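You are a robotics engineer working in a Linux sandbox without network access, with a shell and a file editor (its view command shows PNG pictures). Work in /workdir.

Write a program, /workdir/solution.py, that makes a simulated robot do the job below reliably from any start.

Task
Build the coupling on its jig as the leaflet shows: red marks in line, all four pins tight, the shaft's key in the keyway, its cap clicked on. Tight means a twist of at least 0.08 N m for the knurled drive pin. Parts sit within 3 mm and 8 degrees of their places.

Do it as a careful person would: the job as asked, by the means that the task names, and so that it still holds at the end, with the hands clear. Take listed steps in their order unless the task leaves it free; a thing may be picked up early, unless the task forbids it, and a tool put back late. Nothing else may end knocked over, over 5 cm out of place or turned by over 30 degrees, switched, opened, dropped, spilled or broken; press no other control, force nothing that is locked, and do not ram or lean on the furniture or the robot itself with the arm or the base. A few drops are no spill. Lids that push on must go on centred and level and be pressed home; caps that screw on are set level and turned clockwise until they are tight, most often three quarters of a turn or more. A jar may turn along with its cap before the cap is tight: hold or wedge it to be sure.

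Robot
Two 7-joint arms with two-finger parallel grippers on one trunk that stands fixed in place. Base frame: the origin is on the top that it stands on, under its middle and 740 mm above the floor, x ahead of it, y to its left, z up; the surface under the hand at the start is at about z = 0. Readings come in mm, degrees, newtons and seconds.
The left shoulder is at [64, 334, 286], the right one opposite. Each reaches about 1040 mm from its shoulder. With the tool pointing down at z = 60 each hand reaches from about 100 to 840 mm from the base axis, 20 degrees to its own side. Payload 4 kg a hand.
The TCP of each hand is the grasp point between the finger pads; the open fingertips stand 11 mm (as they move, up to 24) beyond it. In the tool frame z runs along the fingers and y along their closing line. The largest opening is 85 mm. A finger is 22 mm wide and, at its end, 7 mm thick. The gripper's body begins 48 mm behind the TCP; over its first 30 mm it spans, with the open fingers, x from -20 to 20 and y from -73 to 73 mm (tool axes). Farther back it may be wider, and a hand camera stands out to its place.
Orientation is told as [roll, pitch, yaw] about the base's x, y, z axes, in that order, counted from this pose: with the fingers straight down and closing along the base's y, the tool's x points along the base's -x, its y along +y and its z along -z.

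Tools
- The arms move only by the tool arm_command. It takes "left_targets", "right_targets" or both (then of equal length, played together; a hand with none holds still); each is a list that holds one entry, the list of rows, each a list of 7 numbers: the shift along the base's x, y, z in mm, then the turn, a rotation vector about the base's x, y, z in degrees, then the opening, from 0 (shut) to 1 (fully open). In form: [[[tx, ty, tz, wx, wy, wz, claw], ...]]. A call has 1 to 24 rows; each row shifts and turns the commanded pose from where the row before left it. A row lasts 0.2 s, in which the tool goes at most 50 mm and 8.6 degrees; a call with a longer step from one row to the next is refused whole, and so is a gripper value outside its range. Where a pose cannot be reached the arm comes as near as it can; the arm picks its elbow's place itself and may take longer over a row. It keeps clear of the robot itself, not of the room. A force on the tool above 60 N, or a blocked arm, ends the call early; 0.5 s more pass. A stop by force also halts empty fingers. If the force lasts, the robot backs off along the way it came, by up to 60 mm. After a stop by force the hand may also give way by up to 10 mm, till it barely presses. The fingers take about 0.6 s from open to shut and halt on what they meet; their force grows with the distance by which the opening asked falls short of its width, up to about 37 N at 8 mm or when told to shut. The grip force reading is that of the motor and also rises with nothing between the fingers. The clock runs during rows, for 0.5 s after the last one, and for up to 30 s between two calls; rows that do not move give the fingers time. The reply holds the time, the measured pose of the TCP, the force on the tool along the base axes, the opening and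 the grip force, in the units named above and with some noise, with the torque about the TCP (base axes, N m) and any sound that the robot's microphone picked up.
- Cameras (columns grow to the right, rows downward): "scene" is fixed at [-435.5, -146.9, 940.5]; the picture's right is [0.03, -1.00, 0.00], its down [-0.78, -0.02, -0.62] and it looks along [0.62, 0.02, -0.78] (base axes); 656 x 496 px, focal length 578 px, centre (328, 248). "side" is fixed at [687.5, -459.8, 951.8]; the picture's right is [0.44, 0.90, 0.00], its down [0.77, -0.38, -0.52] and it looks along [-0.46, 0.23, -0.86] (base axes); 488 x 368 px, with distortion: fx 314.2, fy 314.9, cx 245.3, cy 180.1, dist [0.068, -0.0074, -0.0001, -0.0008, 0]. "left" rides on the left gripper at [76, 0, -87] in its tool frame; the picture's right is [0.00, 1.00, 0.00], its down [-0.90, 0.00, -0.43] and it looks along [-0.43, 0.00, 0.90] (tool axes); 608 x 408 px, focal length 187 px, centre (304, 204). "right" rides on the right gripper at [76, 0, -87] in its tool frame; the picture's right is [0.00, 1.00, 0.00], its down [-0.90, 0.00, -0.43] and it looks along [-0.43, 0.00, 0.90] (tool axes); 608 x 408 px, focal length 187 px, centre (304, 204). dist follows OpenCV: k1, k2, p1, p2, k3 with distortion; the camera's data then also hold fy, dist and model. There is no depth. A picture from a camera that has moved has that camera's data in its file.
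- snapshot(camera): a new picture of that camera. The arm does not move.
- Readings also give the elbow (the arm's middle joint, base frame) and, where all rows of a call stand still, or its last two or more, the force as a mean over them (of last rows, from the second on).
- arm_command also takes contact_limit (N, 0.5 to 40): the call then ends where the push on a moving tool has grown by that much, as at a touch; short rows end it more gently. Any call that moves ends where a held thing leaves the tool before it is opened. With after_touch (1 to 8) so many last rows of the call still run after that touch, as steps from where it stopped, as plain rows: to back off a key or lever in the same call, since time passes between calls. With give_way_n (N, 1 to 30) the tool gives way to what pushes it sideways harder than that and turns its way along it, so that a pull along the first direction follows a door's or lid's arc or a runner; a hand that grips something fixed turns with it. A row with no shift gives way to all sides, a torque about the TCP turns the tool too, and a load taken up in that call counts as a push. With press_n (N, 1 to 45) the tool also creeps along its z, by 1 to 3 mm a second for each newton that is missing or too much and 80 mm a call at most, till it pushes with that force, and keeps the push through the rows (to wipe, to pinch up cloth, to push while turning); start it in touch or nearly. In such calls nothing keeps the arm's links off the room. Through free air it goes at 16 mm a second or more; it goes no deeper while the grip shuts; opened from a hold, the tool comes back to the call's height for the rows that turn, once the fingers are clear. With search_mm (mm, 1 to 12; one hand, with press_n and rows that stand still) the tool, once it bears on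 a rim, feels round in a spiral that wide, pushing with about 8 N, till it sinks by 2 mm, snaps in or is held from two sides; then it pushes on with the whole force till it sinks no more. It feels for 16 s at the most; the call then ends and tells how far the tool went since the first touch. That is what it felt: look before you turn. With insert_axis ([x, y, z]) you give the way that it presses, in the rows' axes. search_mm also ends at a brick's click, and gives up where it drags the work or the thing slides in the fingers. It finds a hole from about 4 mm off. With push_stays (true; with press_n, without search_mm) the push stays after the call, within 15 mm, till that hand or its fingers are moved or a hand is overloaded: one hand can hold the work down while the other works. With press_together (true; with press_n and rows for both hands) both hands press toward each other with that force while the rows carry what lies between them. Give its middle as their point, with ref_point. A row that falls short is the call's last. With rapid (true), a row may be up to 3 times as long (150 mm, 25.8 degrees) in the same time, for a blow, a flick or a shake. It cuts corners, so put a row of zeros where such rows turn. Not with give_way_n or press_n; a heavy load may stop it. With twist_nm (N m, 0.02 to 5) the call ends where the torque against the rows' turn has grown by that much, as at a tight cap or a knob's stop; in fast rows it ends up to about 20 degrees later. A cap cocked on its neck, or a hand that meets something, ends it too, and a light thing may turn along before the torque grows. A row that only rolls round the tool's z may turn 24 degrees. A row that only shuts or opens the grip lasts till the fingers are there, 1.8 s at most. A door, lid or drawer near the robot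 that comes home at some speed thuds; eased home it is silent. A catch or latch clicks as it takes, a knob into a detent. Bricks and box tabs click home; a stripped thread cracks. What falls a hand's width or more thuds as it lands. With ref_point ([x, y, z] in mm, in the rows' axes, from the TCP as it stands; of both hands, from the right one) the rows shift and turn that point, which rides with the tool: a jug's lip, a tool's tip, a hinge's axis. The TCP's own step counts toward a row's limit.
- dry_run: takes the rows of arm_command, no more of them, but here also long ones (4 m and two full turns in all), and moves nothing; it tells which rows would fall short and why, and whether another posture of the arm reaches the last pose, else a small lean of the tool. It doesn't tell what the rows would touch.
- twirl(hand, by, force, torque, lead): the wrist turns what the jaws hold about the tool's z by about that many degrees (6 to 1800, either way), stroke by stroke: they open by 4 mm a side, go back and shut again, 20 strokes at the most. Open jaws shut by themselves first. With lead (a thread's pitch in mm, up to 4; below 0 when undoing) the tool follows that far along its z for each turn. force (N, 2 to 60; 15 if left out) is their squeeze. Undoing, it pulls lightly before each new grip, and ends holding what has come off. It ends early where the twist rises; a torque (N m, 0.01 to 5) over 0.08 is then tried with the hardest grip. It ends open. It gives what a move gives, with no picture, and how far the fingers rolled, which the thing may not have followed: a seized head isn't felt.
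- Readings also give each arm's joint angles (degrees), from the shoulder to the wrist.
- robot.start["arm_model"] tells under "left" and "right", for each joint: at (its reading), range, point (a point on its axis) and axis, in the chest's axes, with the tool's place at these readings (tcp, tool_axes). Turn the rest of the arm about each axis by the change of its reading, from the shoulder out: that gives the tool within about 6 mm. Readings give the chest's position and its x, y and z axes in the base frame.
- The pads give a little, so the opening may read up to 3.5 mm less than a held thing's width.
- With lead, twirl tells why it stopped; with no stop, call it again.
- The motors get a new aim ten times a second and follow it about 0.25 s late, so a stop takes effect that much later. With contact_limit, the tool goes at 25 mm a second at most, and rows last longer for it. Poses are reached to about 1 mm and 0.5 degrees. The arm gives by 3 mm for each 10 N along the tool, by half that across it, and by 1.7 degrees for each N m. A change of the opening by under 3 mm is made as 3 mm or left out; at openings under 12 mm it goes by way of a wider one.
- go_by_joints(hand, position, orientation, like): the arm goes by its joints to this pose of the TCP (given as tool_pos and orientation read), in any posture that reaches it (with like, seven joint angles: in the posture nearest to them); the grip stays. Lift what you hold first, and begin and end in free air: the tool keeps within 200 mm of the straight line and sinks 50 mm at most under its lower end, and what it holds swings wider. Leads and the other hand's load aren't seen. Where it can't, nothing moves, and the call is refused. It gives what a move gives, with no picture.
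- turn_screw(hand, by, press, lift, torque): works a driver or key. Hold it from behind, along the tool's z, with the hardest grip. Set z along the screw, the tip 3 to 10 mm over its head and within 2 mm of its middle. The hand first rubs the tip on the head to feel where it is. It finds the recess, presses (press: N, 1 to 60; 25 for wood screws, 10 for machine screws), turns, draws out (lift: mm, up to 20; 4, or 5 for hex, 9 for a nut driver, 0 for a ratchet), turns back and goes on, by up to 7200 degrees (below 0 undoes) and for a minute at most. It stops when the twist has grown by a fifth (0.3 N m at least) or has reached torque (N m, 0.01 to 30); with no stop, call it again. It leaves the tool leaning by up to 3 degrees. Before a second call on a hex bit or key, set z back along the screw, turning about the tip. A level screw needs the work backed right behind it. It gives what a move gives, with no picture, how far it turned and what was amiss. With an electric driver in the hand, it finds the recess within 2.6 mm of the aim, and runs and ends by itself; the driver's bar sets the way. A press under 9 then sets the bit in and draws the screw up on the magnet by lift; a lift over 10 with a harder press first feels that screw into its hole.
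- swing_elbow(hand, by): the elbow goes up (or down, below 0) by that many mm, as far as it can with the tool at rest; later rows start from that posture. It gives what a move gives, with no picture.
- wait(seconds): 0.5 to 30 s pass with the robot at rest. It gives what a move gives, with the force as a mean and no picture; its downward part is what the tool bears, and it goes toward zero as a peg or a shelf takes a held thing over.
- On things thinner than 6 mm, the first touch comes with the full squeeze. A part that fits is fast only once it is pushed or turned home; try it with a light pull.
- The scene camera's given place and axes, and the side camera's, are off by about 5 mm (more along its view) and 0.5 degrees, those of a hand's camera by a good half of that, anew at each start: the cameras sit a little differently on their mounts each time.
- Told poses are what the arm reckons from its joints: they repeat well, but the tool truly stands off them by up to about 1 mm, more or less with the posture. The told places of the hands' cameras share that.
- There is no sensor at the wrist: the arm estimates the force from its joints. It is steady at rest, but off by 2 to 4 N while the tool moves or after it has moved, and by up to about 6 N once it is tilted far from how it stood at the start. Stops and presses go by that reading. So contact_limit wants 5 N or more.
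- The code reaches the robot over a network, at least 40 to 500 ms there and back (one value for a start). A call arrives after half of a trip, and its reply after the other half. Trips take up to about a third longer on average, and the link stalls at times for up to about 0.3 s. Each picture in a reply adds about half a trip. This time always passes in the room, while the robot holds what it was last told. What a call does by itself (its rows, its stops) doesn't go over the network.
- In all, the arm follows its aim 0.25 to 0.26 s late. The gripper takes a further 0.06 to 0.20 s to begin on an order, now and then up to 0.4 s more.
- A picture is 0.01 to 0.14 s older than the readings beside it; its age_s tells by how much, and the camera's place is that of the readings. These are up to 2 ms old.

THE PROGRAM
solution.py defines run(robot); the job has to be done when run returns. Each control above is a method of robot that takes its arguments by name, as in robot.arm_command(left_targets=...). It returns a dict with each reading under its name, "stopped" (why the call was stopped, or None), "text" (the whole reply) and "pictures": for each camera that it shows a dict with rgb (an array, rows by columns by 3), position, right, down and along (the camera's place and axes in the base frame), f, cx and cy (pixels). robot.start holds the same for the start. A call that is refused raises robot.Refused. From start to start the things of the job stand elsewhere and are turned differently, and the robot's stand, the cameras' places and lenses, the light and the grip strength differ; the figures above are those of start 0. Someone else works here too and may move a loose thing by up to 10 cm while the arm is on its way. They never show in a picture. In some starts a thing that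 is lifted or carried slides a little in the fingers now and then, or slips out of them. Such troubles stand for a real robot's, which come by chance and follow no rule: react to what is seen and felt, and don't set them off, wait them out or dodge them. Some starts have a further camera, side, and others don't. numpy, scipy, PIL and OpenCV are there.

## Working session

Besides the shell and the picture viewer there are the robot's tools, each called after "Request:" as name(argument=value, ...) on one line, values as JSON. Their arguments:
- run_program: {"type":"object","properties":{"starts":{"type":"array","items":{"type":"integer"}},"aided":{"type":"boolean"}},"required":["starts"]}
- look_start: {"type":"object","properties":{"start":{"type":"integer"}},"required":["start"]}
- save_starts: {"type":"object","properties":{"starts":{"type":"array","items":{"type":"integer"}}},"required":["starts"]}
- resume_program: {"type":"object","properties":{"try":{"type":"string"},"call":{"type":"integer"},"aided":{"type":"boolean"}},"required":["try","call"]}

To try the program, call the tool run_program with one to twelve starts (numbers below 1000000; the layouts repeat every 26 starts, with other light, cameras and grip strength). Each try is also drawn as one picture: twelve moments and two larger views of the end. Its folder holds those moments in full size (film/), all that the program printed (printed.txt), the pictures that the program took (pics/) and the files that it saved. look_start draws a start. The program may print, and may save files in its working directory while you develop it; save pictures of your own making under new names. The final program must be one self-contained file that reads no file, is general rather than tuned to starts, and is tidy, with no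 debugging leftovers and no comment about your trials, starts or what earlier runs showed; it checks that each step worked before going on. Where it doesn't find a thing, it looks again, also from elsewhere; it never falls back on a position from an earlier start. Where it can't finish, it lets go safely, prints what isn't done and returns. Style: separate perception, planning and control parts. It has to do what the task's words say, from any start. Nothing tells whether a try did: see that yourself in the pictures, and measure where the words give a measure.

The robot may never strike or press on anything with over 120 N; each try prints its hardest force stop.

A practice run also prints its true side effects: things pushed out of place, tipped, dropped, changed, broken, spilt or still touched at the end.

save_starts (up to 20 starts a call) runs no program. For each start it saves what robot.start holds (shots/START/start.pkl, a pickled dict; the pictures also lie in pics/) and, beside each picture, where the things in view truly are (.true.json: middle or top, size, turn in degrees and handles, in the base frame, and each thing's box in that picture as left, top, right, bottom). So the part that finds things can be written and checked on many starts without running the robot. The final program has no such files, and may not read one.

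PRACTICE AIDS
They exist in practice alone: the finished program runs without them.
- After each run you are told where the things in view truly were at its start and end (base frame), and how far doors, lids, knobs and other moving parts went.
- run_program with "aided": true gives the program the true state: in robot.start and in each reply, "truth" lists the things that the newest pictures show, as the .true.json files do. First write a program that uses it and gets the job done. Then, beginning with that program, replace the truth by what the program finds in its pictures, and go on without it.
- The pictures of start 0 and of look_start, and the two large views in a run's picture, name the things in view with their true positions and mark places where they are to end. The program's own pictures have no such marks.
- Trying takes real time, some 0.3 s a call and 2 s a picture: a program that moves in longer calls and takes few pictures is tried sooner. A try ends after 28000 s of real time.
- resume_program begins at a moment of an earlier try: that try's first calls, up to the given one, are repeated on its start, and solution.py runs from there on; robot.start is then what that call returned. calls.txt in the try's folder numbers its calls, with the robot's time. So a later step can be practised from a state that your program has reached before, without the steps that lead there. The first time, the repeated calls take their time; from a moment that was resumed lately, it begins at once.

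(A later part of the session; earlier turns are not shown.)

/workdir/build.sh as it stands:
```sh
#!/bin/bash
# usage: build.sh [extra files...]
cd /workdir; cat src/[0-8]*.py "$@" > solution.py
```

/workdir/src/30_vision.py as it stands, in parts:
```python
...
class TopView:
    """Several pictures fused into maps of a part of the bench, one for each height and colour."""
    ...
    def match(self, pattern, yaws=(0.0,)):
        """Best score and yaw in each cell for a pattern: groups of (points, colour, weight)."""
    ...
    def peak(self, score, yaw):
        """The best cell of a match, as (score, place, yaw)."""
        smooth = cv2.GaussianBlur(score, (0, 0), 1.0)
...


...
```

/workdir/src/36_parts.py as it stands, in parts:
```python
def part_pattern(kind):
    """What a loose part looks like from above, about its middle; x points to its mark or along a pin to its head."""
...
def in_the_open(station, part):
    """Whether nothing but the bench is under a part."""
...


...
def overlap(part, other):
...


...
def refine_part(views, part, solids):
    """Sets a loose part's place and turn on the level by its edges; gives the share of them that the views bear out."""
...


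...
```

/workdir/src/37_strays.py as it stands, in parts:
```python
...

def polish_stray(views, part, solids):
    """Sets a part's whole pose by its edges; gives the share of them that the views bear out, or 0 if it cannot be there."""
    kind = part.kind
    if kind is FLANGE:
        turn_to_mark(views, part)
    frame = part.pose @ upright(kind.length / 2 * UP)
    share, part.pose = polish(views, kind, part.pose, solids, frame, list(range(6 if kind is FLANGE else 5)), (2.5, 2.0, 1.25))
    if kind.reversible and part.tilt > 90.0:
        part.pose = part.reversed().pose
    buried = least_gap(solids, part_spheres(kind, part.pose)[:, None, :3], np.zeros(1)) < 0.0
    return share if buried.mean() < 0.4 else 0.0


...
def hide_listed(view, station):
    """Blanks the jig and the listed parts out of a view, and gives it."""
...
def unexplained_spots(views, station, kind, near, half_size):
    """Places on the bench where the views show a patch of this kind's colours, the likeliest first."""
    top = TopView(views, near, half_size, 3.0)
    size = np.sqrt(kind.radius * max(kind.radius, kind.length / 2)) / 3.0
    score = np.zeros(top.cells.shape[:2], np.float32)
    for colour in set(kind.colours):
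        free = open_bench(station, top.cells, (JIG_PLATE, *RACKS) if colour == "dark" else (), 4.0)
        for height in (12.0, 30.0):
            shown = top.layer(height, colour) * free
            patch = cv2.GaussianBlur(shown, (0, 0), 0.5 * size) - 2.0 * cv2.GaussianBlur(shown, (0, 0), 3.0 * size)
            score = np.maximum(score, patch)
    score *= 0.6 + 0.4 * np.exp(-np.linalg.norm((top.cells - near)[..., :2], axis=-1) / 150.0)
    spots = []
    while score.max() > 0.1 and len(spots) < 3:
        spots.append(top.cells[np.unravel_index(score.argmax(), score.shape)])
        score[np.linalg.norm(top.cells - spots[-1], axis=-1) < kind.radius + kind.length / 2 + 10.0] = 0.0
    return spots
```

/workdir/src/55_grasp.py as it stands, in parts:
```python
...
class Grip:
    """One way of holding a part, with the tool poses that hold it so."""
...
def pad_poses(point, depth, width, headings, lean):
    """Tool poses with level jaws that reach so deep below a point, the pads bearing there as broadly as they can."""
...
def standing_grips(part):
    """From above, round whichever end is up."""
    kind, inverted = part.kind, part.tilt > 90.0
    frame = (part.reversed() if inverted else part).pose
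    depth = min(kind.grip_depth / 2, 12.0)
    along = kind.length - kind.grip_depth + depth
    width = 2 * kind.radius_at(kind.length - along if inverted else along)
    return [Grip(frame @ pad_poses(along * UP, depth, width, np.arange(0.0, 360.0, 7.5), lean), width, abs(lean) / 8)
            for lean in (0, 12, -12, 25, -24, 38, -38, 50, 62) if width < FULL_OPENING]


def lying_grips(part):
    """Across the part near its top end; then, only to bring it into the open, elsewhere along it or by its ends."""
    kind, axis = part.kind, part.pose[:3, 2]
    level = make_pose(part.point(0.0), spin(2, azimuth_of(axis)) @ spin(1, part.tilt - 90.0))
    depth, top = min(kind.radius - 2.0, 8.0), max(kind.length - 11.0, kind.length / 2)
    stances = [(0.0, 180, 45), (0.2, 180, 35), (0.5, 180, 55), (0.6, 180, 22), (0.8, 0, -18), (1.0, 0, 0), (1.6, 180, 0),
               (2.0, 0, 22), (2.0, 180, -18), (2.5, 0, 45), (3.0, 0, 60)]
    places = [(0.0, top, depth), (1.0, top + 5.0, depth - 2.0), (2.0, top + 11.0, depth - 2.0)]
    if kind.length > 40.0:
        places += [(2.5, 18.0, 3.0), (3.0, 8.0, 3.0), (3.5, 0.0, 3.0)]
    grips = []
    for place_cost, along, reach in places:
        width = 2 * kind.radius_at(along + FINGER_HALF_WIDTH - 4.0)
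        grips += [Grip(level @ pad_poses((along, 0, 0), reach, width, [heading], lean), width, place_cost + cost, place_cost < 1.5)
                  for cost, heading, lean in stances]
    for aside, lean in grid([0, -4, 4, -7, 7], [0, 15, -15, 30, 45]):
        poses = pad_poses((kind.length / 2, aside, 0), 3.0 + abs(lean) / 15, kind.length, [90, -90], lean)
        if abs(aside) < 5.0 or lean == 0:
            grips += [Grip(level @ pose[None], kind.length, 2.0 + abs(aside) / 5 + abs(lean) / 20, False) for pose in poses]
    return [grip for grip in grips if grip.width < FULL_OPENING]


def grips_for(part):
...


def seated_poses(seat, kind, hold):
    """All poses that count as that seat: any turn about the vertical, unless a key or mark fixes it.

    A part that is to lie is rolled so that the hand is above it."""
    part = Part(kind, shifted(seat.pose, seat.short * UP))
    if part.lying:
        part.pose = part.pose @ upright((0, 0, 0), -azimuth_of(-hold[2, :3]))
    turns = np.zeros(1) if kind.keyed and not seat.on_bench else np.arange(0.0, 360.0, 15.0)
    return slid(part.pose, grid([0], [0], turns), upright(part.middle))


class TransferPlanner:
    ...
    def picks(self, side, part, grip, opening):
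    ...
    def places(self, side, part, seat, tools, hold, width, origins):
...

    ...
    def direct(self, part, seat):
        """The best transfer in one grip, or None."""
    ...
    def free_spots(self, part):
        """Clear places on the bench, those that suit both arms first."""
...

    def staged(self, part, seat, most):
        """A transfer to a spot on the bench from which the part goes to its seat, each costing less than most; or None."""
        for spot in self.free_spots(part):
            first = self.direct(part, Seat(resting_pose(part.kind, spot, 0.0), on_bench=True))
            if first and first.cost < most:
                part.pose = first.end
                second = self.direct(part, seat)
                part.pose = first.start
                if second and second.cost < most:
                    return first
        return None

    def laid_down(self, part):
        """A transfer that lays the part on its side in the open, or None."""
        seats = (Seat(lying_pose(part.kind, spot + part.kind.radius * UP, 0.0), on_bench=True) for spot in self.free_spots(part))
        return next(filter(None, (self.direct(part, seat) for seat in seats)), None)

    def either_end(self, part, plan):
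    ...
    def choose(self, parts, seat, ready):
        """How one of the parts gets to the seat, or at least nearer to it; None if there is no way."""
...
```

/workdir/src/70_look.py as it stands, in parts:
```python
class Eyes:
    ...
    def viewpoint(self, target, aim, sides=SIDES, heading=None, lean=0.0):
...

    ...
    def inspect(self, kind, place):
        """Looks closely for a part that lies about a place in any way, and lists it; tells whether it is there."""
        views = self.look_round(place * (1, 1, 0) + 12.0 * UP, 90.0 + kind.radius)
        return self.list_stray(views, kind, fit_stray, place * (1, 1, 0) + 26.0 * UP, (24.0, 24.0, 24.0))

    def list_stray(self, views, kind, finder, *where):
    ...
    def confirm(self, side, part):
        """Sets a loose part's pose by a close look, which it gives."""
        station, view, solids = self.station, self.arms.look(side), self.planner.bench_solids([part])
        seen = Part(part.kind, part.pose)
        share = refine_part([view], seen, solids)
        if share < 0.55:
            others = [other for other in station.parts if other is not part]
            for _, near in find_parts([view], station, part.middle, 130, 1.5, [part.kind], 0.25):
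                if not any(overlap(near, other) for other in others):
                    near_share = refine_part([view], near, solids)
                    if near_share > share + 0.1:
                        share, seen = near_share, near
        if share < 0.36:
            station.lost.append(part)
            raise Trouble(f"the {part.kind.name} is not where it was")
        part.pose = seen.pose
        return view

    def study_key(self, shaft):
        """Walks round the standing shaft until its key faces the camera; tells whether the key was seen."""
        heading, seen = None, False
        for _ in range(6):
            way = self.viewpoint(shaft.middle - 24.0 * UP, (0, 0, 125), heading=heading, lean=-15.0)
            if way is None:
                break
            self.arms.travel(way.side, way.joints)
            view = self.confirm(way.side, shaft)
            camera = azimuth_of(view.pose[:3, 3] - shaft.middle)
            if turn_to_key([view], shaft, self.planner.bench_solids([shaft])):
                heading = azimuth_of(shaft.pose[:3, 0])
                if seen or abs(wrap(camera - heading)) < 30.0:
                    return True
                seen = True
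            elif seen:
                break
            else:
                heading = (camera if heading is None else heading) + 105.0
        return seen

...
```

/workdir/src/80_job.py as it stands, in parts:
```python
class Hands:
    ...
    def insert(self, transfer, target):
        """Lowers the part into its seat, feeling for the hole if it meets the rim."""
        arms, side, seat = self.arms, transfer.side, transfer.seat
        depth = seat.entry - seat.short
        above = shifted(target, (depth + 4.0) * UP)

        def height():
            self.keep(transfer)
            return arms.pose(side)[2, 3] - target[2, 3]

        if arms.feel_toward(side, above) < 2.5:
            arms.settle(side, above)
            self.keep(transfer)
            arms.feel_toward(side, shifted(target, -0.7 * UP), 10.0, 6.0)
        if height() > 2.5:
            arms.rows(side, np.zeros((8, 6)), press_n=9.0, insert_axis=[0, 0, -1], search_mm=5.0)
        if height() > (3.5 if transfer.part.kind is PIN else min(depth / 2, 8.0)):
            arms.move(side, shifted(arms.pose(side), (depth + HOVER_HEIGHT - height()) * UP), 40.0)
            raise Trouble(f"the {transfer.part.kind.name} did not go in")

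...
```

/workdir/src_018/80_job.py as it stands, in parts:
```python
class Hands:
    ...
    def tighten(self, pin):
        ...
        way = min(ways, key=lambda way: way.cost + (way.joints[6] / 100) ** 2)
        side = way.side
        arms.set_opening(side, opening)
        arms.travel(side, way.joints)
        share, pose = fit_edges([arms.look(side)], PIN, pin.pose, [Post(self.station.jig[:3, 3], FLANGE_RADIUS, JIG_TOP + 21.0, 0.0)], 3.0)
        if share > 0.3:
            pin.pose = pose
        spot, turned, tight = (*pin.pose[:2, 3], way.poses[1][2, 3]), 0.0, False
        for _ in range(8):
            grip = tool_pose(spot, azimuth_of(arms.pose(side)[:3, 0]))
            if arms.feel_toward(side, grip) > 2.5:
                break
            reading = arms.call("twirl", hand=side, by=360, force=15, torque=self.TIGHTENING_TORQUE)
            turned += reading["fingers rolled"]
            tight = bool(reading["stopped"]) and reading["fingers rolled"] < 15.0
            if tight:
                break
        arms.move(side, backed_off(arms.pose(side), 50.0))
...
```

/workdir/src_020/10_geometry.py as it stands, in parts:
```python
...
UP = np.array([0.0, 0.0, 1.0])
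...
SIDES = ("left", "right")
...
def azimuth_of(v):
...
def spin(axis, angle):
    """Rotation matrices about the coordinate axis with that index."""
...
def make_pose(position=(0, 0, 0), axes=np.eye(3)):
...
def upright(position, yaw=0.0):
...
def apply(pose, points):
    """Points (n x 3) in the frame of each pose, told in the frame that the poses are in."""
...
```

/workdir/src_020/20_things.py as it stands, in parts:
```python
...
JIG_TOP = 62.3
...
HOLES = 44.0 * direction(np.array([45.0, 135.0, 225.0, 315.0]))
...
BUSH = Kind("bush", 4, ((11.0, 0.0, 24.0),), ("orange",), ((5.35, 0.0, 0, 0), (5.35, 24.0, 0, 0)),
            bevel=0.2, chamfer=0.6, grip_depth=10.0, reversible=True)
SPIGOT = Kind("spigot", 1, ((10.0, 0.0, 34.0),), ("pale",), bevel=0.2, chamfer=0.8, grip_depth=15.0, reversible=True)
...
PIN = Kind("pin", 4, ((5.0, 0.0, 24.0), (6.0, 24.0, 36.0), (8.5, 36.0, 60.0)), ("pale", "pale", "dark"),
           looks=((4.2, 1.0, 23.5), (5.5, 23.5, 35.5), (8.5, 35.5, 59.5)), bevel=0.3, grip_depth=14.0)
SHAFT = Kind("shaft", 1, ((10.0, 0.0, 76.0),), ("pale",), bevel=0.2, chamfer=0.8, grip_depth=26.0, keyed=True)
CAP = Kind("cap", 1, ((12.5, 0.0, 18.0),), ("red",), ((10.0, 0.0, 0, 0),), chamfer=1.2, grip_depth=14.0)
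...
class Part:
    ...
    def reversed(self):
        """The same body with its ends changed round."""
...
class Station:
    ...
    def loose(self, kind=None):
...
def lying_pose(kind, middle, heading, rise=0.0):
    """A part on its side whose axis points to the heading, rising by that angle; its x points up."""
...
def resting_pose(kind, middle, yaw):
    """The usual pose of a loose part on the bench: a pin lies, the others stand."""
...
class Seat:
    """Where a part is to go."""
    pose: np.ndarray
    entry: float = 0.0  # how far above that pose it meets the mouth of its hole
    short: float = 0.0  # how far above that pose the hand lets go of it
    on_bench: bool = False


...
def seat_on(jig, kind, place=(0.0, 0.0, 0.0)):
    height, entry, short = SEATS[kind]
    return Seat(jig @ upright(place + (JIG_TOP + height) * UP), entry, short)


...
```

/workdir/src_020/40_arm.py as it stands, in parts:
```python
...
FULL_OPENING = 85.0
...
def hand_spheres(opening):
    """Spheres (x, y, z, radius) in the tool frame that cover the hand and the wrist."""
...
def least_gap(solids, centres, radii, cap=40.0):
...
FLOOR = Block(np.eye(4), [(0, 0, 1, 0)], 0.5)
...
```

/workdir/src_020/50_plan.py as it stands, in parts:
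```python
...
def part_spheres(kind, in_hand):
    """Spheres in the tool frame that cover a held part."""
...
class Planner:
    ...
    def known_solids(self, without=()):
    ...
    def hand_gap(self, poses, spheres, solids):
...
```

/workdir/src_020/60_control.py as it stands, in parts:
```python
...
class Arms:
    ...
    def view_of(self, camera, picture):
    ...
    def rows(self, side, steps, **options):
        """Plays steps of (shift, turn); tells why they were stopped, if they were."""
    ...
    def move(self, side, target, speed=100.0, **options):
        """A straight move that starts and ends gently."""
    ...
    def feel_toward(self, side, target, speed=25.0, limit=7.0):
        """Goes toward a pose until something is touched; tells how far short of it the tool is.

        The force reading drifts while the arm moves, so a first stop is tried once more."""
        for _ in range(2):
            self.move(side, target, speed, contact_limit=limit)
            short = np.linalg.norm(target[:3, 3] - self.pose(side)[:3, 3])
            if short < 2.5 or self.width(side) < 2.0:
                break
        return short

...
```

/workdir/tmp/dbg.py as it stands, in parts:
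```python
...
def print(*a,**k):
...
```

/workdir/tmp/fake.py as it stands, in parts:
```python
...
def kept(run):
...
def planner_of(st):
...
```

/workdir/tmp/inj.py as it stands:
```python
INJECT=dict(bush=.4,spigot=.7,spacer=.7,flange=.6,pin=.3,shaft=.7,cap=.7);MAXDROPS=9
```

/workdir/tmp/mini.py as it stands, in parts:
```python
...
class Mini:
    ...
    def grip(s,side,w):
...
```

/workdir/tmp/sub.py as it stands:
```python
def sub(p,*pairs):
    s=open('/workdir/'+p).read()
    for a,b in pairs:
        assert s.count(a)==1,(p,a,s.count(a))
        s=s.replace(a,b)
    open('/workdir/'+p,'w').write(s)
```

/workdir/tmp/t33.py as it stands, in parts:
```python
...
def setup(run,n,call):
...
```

```bash
cd /workdir && cp -r src src_024 && cat > tmp/e1.py <<'EOF'
exec(open('/workdir/tmp/sub.py').read())
sub('src/60_control.py',
('''        The force reading drifts while the arm moves, so a first stop is tried once more."""
        for _ in range(2):
            self.move(side, target, speed, contact_limit=limit)
''','''        The force reading drifts while the arm moves, so a first stop is tried once more, a little harder."""
        for force in (limit, limit + 4.0):
            self.move(side, target, speed, contact_limit=force)
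'''))
sub('src/80_job.py',
('''        if height() > 2.5:
            arms.rows(side, np.zeros((8, 6)), press_n=9.0, insert_axis=[0, 0, -1], search_mm=5.0)
        if height() > (3.5 if transfer.part.kind is PIN else min(depth / 2, 8.0)):
''','''        for _ in range(2):
            if height() > 2.5:
                arms.rows(side, np.zeros((8, 6)), press_n=9.0, insert_axis=[0, 0, -1], search_mm=5.0)
        if height() > min(depth / 2, 8.0):
'''))
sub('src/70_look.py',
('''        for _ in range(6):
            way = self.viewpoint(shaft.middle''','''        for _ in range(8):
            way = self.viewpoint(shaft.middle'''),
('else heading) + 105.0','else heading) + 70.0'),
('''                if not any(overlap(near, other) for other in others):
''','''                if in_the_open(station, near) and not any(overlap(near, other) for other in others):
'''),
('''        return self.list_stray(views, kind, fit_stray, place * (1, 1, 0) + 26.0 * UP, (24.0, 24.0, 24.0))
''','''        return (self.list_stray(views, kind, fit_stray, place * (1, 1, 0) + 26.0 * UP, (24.0, 24.0, 24.0))
                or kind in (SHAFT, SPIGOT) and self.list_stray(views, kind, fit_standing, place))
'''))
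sub('src/37_strays.py',
('''def polish_stray(''','''def fit_standing(views, kind, place, solids):
    """A polished part that stands about a place; its sides mirror the bench, so only its top and its edges tell it."""
    top = TopView(views, place, 70.0, 1.5)
    score, middle, _ = top.peak(*top.match(part_pattern(kind)))
    part = Part(kind, resting_pose(kind, middle, 0.0))
    return score * refine_part(views, part, solids) * (not buried(part, solids)), part


def buried(part, solids):
    """Whether a part would take up room that something else has."""
    return (least_gap(solids, part_spheres(part.kind, part.pose)[:, None, :3], np.zeros(1)) < 0.0).mean() >= 0.4


def polish_stray('''),
('''    buried = least_gap(solids, part_spheres(kind, part.pose)[:, None, :3], np.zeros(1)) < 0.0
    return share if buried.mean() < 0.4 else 0.0
''','''    return 0.0 if buried(part, solids) else share
'''),
('for height in (12.0, 30.0):','for height in (12.0, max(30.0, kind.length * (kind is not PIN))):'))
sub('src/55_grasp.py',
('''    """From above, round whichever end is up."""''','''    """From above, round whichever end is up; last, aslant and so shallow that the part can be laid down."""'''),
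('''    return [Grip(frame @ pad_poses(along * UP, depth, width, np.arange(0.0, 360.0, 7.5), lean), width, abs(lean) / 8)
            for lean in (0, 12, -12, 25, -24, 38, -38, 50, 62) if width < FULL_OPENING]
''','''    headings = np.arange(0.0, 360.0, 7.5)
    grips = [Grip(frame @ pad_poses(along * UP, depth, width, headings, lean), width, abs(lean) / 8)
             for lean in (0, 12, -12, 25, -24, 38, -38, 50, 62)]
    aslant = pad_poses((max(kind.length - 11.0, kind.length / 2), 0, 0), min(kind.radius - 2.0, 8.0), width, [180], 45)
    grips.append(Grip(frame @ upright((0, 0, 0), headings) @ make_pose(axes=spin(1, -90.0)) @ aslant, width, 8.0))
    return [grip for grip in grips if grip.width < FULL_OPENING]
'''))
EOF
python tmp/e1.py && cat > tmp/t35.py <<'EOF'
__name__='x';exec(open('/workdir/tmp/t33.py').read())
st,pl,tp,d=setup('024_start3',3,591);p=st.loose(SHAFT)[0];print(d['n'],d['by'],p.middle,p.tilt)
p.pose=Part(SHAFT,upright(p.middle*(1,1,0))).reversed().pose
t=time.time();x=tp.laid_down(p);print(x and (x.cost,x.side,Part(SHAFT,x.end).middle,Part(SHAFT,x.end).tilt),time.time()-t)
seat=seat_on(st.jig,SHAFT)
t=time.time();x=tp.choose([p],seat,lambda p:p.at_rest);print(x and (x.cost,x.side,Part(SHAFT,x.end).middle,Part(SHAFT,x.end).tilt),time.time()-t)
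p.pose=x.end
t=time.time();x=tp.choose([p],seat,lambda p:p.at_rest);print(x and (x.cost,x.side,Part(SHAFT,x.end).middle,Part(SHAFT,x.end).tilt),time.time()-t)
c=st.loose(CAP)[0];c.pose=c.reversed().pose;seat=seat_on(st.jig,CAP)
for _ in range(3):
    t=time.time();x=tp.choose([c],seat,lambda p:p.at_rest);print('cap',x and (x.cost,x.side,Part(CAP,x.end).middle,Part(CAP,x.end).tilt),time.time()-t);c.pose=x.end
K=kept('024_start3')
for ns,place in (((628,630,632,634),(379.8,-113.7,0)),((603,605,608,611),(409.8,-275.7,0)),((616,619,622,624),(250.8,-254.7,0)),((722,725,728,731),(343,-338.6,0))):
    V=[view_of(d) for d in K if d['n'] in ns];s=V[-1][1];V=[v for v,_ in V]
    sc,part=fit_standing(V,SHAFT,np.array(place),planner_of(s).known_solids()+[FLOOR]);t=[t for t in [d for d in K if d['n']==ns[-1]][0]['truth'] if 'keyed' in t['name']]
    print(ns,'%.2f'%sc,part.middle,t and t[0]['centre'])
for ns in ((593,595,597,599),):
    V=[view_of(d) for d in K if d['n'] in ns];s=V[-1][1];V=[hide_listed(v,s) for v,_ in V]
    print(unexplained_spots(V,s,SHAFT,np.array([377.,-107,0]),260.))
EOF
python tmp/t35.py
```

```text
591 confirm [ 375.85 -107.05   38.  ] 180.0
(np.float64(9.825596221762545), 'left', array([346.54, -77.75,  10.  ]), np.float64(90.0)) 24.843867540359497
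(np.float64(9.825596221762545), 'left', array([346.54, -77.75,  10.  ]), np.float64(90.0)) 26.20018768310547
(np.float64(3.0314212103582587), 'right', array([346.54, -77.75,  38.  ]), np.float64(8.537736462515939e-07)) 2.656029462814331
cap None 13.644010066986084Traceback (most recent call last):
  File "/workdir/tmp/t35.py", line 11, in <module>
    t=time.time();x=tp.choose([c],seat,lambda p:p.at_rest);print('cap',x and (x.cost,x.side,Part(CAP,x.end).middle,Part(CAP,x.end).tilt),time.time()-t);c.pose=x.end
                                                                                                                                                               ^^^^^
AttributeError: 'NoneType' object has no attribute 'end'
```

```bash
cd /workdir && cat > tmp/t36.py <<'EOF'
__name__='x';exec(open('/workdir/tmp/t33.py').read())
st,pl,tp,d=setup('024_start3',3,591)
p=st.loose(CAP)[0];print(p.middle,p.tilt);p.pose=p.reversed().pose
spots=tp.free_spots(p);print(spots[:3]);seat=Seat(lying_pose(CAP, spots[0] + 12.5 * UP, 0.0), on_bench=True)
for g in grips_for(p)[3:]:
  for side in SIDES:
    P=tp.picks(side,p,g,45.);n=None
    if P:
        hold=np.linalg.inv(g.poses[P[0].index])@p.pose;tools=seated_poses(seat,CAP,hold)@np.linalg.inv(hold);n=len(tp.places(side,p,seat,tools,hold,25.,P[0].joints))
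        n=n,[round(pl.hand_gap(tools[:1],hand_spheres(w),[FLOOR])[0],1) for w in (25,34)]
    print(round(g.cost*8),side,len(P),n,[round(pl.hand_gap(g.poses[:1],hand_spheres(w),[FLOOR])[0],1) for w in (25,45)])
K=kept('024_start3')
for ns,place in (((628,630,632,634),(379.8,-113.7,0)),((603,605,608,611),(409.8,-275.7,0)),((616,619,622,624),(250.8,-254.7,0)),((722,725,728,731),(343,-338.6,0))):
    V=[view_of(d) for d in K if d['n'] in ns];s=V[-1][1];V=[v for v,_ in V]
    sc,part=fit_standing(V,SHAFT,np.array(place),planner_of(s).known_solids()+[FLOOR]);t=[t for t in [d for d in K if d['n']==ns[-1]][0]['truth'] if 'keyed' in t['name']]
    print(ns,'%.2f'%sc,part.middle,t and t[0]['centre'])
for ns in ((593,595,597,599),):
    V=[view_of(d) for d in K if d['n'] in ns];s=V[-1][1];V=[hide_listed(v,s) for v,_ in V]
    print(unexplained_spots(V,s,SHAFT,np.array([377.,-107,0]),260.))
EOF
python tmp/t36.py
```

```text
[  68.34 -207.05    9.  ] 0.0
[array([233.41, -21.18,   0.  ]), array([289.97, -77.75,   0.  ]), array([176.84,  35.38,   0.  ])]
25 left 18 (0, [np.float64(-38.5), np.float64(-38.5)]) [np.float64(3.8), np.float64(5.8)]
25 right 10 (0, [np.float64(-38.5), np.float64(-38.5)]) [np.float64(3.8), np.float64(5.8)]
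24 left 16 (0, [np.float64(-5.6), np.float64(-5.6)]) [np.float64(3.8), np.float64(5.8)]
24 right 3 (0, [np.float64(-5.6), np.float64(-5.6)]) [np.float64(3.8), np.float64(5.8)]
38 left 16 (0, [np.float64(-6.8), np.float64(-6.8)]) [np.float64(3.9), np.float64(5.6)]
38 right 13 (0, [np.float64(-6.8), np.float64(-6.8)]) [np.float64(3.9), np.float64(5.6)]
38 left 14 (0, [np.float64(-3.2), np.float64(-2.7)]) [np.float64(3.9), np.float64(5.6)]
38 right 11 (0, [np.float64(-3.2), np.float64(-2.7)]) [np.float64(3.9), np.float64(5.6)]
50 left 16 (0, [np.float64(-3.0), np.float64(-2.4)]) [np.float64(3.9), np.float64(5.3)]
50 right 16 (0, [np.float64(-3.0), np.float64(-2.4)]) [np.float64(3.9), np.float64(5.3)]
62 left 5 (0, [np.float64(-2.7), np.float64(-2.0)]) [np.float64(3.9), np.float64(4.9)]
62 right 5 (0, [np.float64(-2.7), np.float64(-2.0)]) [np.float64(3.9), np.float64(4.9)]
64 left 0 None [np.float64(-6.6), np.float64(-5.1)]
64 right 0 None [np.float64(-6.6), np.float64(-5.1)]
(628, 630, 632, 634) 0.50 [ 376.34 -106.92   38.  ] [378.0, -107.0, 38.0]
(603, 605, 608, 611) 0.00 [ 382.52 -238.09   38.  ] [378.0, -107.0, 38.0]
(616, 619, 622, 624) 0.02 [ 243.09 -210.26   38.  ] [378.0, -107.0, 38.0]
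(722, 725, 728, 731) 0.00 [ 303.25 -305.35   38.  ] [378.0, -107.0, 38.0]
[array([ 375.5, -108.5,    0. ]), array([ 408.5, -273.5,    0. ]), array([ 249.5, -252.5,    0. ])]
```

```bash
cd /workdir && cat > tmp/e2.py <<'EOF'
exec(open('/workdir/tmp/sub.py').read())
sub('src/55_grasp.py',
('''    aslant = pad_poses((max(kind.length - 11.0, kind.length / 2), 0, 0), min(kind.radius - 2.0, 8.0), width, [180], 45)
    grips.append(Grip(frame @ upright((0, 0, 0), headings) @ make_pose(axes=spin(1, -90.0)) @ aslant, width, 8.0))
''','''    if kind.length > kind.radius:
        aslant = pad_poses((max(kind.length - 11.0, 18.5), 0, 0), kind.radius - 2.0, width, [180], 45)
        grips.append(Grip(frame @ upright((0, 0, 0), headings) @ make_pose(axes=spin(1, -90.0)) @ aslant, width, 8.0))
'''))
EOF
python tmp/e2.py; python tmp/t35.py 2>&1 | head -6
```

```text
591 confirm [ 375.85 -107.05   38.  ] 180.0
(np.float64(9.825596221762545), 'left', array([346.54, -77.75,  10.  ]), np.float64(90.0)) 25.357352018356323
(np.float64(9.825596221762545), 'left', array([346.54, -77.75,  10.  ]), np.float64(90.0)) 26.13329029083252
(np.float64(3.0314212103582587), 'right', array([346.54, -77.75,  38.  ]), np.float64(8.537736462515939e-07)) 2.666774034500122
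cap (np.float64(10.166889843944134), 'right', array([233.41, -21.18,  12.5 ]), np.float64(90.0)) 9.147523641586304
cap (np.float64(1.2555033925396264), 'right', array([247.55,  -7.04,  12.5 ]), np.float64(90.0)) 3.7717361450195312
```

```bash
cd /workdir && cat > tmp/e3.py <<'EOF'
exec(open('/workdir/tmp/sub.py').read())
sub('src/55_grasp.py',
('depth, top = min(kind.radius - 2.0, 8.0), max(kind.length - 11.0, kind.length / 2)','depth, top = min(kind.radius - 2.0, 10.5), max(kind.length - 11.0, 13.5)'))
EOF
python tmp/e3.py; cat > tmp/t37.py <<'EOF'
__name__='x';exec(open('/workdir/tmp/t33.py').read())
st,pl,tp,d=setup('024_start3',3,591);keep=[p for p in st.parts if p.fitted]
rng=np.random.default_rng(1)
for kind in (CAP,BUSH,SPIGOT,SHAFT,PIN):
  for mode in ('lying','lying','inverted'):
    if mode=='inverted' and kind.reversible: continue
    st.parts=[p for p in keep if kind in (SHAFT,CAP) or p.kind is BUSH and kind is not BUSH or kind is PIN and p.kind is not PIN]
    c=apply(st.jig,[(rng.uniform(100,180),rng.uniform(-100,100),0)])[0]
    p=Part(kind,lying_pose(kind,c+kind.radius*UP,rng.uniform(0,360))) if mode=='lying' else Part(kind,upright(c)).reversed()
    st.parts.append(p);seat=seat_on(st.jig,kind,HOLES[0] if kind.count>1 else np.zeros(3));out=[]
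    for _ in range(4):
        t=time.time();x=tp.choose([p],seat,lambda p:p.at_rest)
        if not x: out.append(None);break
        out.append((round(float(x.cost),1),x.side[0],round(Part(kind,x.end).tilt),round(time.time()-t)));p.pose=x.end
        if not x.seat.on_bench: break
    print(kind.name,mode,c.round(),out,flush=True)
EOF
python tmp/t37.py
```

```text
cap lying [ 296. -425.    0.] [(2.5, 'l', 90, 4), (0.4, 'l', 90, 8), (0.4, 'l', 90, 8), (0.4, 'l', 90, 8)]
cap lying [ 181. -359.    0.] [(4.6, 'r', 90, 1), (3.7, 'r', 0, 3), (1.0, 'r', 0, 2)]
cap inverted [ 202. -366.    0.] [(9.7, 'r', 90, 7), (3.2, 'r', 0, 3), (1.0, 'r', 0, 2)]
bush lying [ 164. -297.    0.] [(3.5, 'r', 0, 5), (2.6, 'r', 0, 3)]
bush lying [ 207. -339.    0.] [(3.0, 'r', 0, 4), (2.5, 'l', 0, 3)]
spigot lying [ 238. -343.    0.] [(2.3, 'l', 90, 5), (2.1, 'r', 0, 2), (2.0, 'l', 0, 2)]
spigot lying [ 197. -313.    0.] [(2.5, 'r', 0, 2), (2.0, 'l', 0, 2)]
shaft lying [ 188. -344.    0.] [(3.6, 'l', 90, 1), (1.7, 'r', 0, 2), (1.1, 'r', 0, 2)]
shaft lying [ 271. -453.    0.] [(2.4, 'r', 0, 3), (1.1, 'r', 0, 2)]
shaft inverted [ 200. -331.    0.] [(9.8, 'r', 90, 10), (2.0, 'r', 0, 3), (1.1, 'r', 0, 2)]
pin lying [ 319. -408.    0.] [(4.2, 'r', 90, 2), (3.0, 'r', 0, 1)]
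pin lying [ 273. -356.    0.] [(2.8, 'r', 0, 0)]
pin inverted [ 286. -426.    0.] [(9.7, 'r', 90, 14), (3.2, 'r', 0, 1)]
```

```bash
cd /workdir && cat > tmp/t38.py <<'EOF'
__name__='x';exec(open('/workdir/tmp/t33.py').read())
st,pl,tp,d=setup('024_start3',3,591);keep=[p for p in st.parts if p.fitted]
print([m.base for m in pl.models.values()],st.jig[:3,3])
for kind in (CAP,SHAFT):
  for c in (np.array([290.,-78,0]),np.array([270.,-400,0])):
    row=[]
    for h in range(0,360,45):
        st.parts=list(keep);p=Part(kind,lying_pose(kind,c+kind.radius*UP,h));st.parts.append(p);tp.known_picks={}
        x=tp.direct(p,Seat(resting_pose(kind,c,0),on_bench=True));row.append((h,x and (round(float(x.cost),1),x.side[0])))
    print(kind.name,c,row,flush=True)
EOF
python tmp/t38.py
```

```text
[array([ 59.8, 329.9,   0. ]), array([  59.8, -330.1,    0. ])] [ 332.4 -261.6    0. ]
cap [290. -78.   0.] [(0, (2.8, 'l')), (45, None), (90, (2.8, 'r')), (135, (2.9, 'r')), (180, None), (225, None), (270, None), (315, None)]
cap [ 270. -400.    0.] [(0, (3.6, 'r')), (45, None), (90, None), (135, None), (180, None), (225, (3.9, 'r')), (270, (3.0, 'r')), (315, (3.2, 'r'))]
shaft [290. -78.   0.] [(0, (2.1, 'l')), (45, (2.9, 'r')), (90, (2.2, 'r')), (135, (1.8, 'r')), (180, (2.4, 'l')), (225, (3.8, 'l')), (270, (4.9, 'r')), (315, (2.2, 'r'))]
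shaft [ 270. -400.    0.] [(0, (2.0, 'r')), (45, None), (90, None), (135, None), (180, None), (225, (2.7, 'r')), (270, (2.0, 'r')), (315, (2.2, 'r'))]
```

```bash
cd /workdir && cat > tmp/e4.py <<'EOF'
exec(open('/workdir/tmp/sub.py').read())
sub('src/20_things.py',
('''    on_bench: bool = False
''','''    freedom: float = 180.0  # how far it may be turned either way about the vertical
    on_bench: bool = False
'''),
('(JIG_TOP + height) * UP), entry, short)','(JIG_TOP + height) * UP), entry, short, 0.0 if kind.keyed else 180.0)'))
sub('src/55_grasp.py',
('''    """All poses that count as that seat: any turn about the vertical, unless a key or mark fixes it.

    A part that is to lie is rolled so that the hand is above it."""''','''    """All poses that count as that seat. A part that is to lie is rolled so that the hand is above it."""'''),
('''    turns = np.zeros(1) if kind.keyed and not seat.on_bench else np.arange(0.0, 360.0, 15.0)
''','''    turns = np.arange(-seat.freedom, seat.freedom + 1.0, 15.0)
'''),
('''            if first and first.cost < most:
                part.pose = first.end
                second = self.direct(part, seat)
                part.pose = first.start
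                if second and second.cost < most:
                    return first
        return None
''','''            if first and first.cost < most and self.cost_after(first, seat) < most:
                return first
        return None
'''),
('''    def staged(''','''    def cost_after(self, first, seat):
        """What it would cost to take a part on to a seat from where a transfer leaves it."""
        first.part.pose = first.end
        second = self.direct(first.part, seat)
        first.part.pose = first.start
        return second.cost if second else np.inf

    def staged('''),
('''        """A transfer that lays the part on its side in the open, or None."""
        seats = (Seat(lying_pose(part.kind, spot + part.kind.radius * UP, 0.0), on_bench=True) for spot in self.free_spots(part))
        return next(filter(None, (self.direct(part, seat) for seat in seats)), None)
''','''        """A transfer that lays the part on its side in the open, in such a way that it can be stood up there; or None."""
        for spot in self.free_spots(part):
            stand = Seat(resting_pose(part.kind, spot, 0.0), on_bench=True)
            for turn in (0.0, 90.0, -90.0, 180.0):
                pose = lying_pose(part.kind, spot + part.kind.radius * UP, azimuth_of(spot - self.station.jig[:3, 3]) + turn)
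                first = self.direct(part, Seat(pose, freedom=30.0, on_bench=True))
                if first and np.isfinite(self.cost_after(first, stand)):
                    return first
        return None
'''))
EOF
python tmp/e4.py; timeout 550 python tmp/t37.py
```

```text
cap lying [ 296. -425.    0.] [(2.0, 'r', 90, 5), (2.8, 'r', 0, 3), (1.0, 'r', 0, 2)]
cap lying [ 181. -359.    0.] [(4.4, 'l', 90, 2), (2.7, 'r', 0, 3), (1.0, 'r', 0, 2)]
cap inverted [ 202. -366.    0.] [(9.8, 'r', 90, 10), (2.7, 'r', 0, 3), (1.0, 'r', 0, 2)]
bush lying [ 164. -297.    0.] [(3.5, 'r', 0, 3), (2.6, 'r', 0, 3)]
bush lying [ 207. -339.    0.] [(3.0, 'r', 0, 4), (2.5, 'l', 0, 3)]
spigot lying [ 238. -343.    0.] [(2.5, 'l', 90, 5), (1.7, 'r', 0, 2), (2.0, 'l', 0, 2)]
spigot lying [ 197. -313.    0.] [(2.5, 'r', 0, 2), (2.0, 'l', 0, 2)]
shaft lying [ 188. -344.    0.] [(3.6, 'l', 90, 2), (1.7, 'r', 0, 2), (1.1, 'r', 0, 2)]
shaft lying [ 271. -453.    0.] [(2.4, 'r', 0, 2), (1.1, 'r', 0, 2)]
shaft inverted [ 200. -331.    0.] [(17.5, 'l', 90, 12), (2.7, 'r', 0, 2), (1.7, 'r', 0, 2)]
pin lying [ 319. -408.    0.] [(4.2, 'r', 90, 1), (3.0, 'r', 0, 0)]
pin lying [ 273. -356.    0.] [(2.8, 'r', 0, 0)]
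pin inverted [ 286. -426.    0.] [(9.7, 'r', 90, 11), (3.2, 'r', 0, 1)]
```

```bash
cd /workdir && echo "INJECT=dict(bush=.1,spigot=.5,spacer=.3,flange=.3,pin=.12,shaft=.6,cap=.6);MAXDROPS=4;DROPBIAS=1.3" > tmp/inj.py && ./build.sh && python tmp/names.py; ./build.sh tmp/dbg.py tmp/inj.py
```

```text
undefined {}
unused []
long [483, 786, 1294, 1497, 1547, 1842]
```

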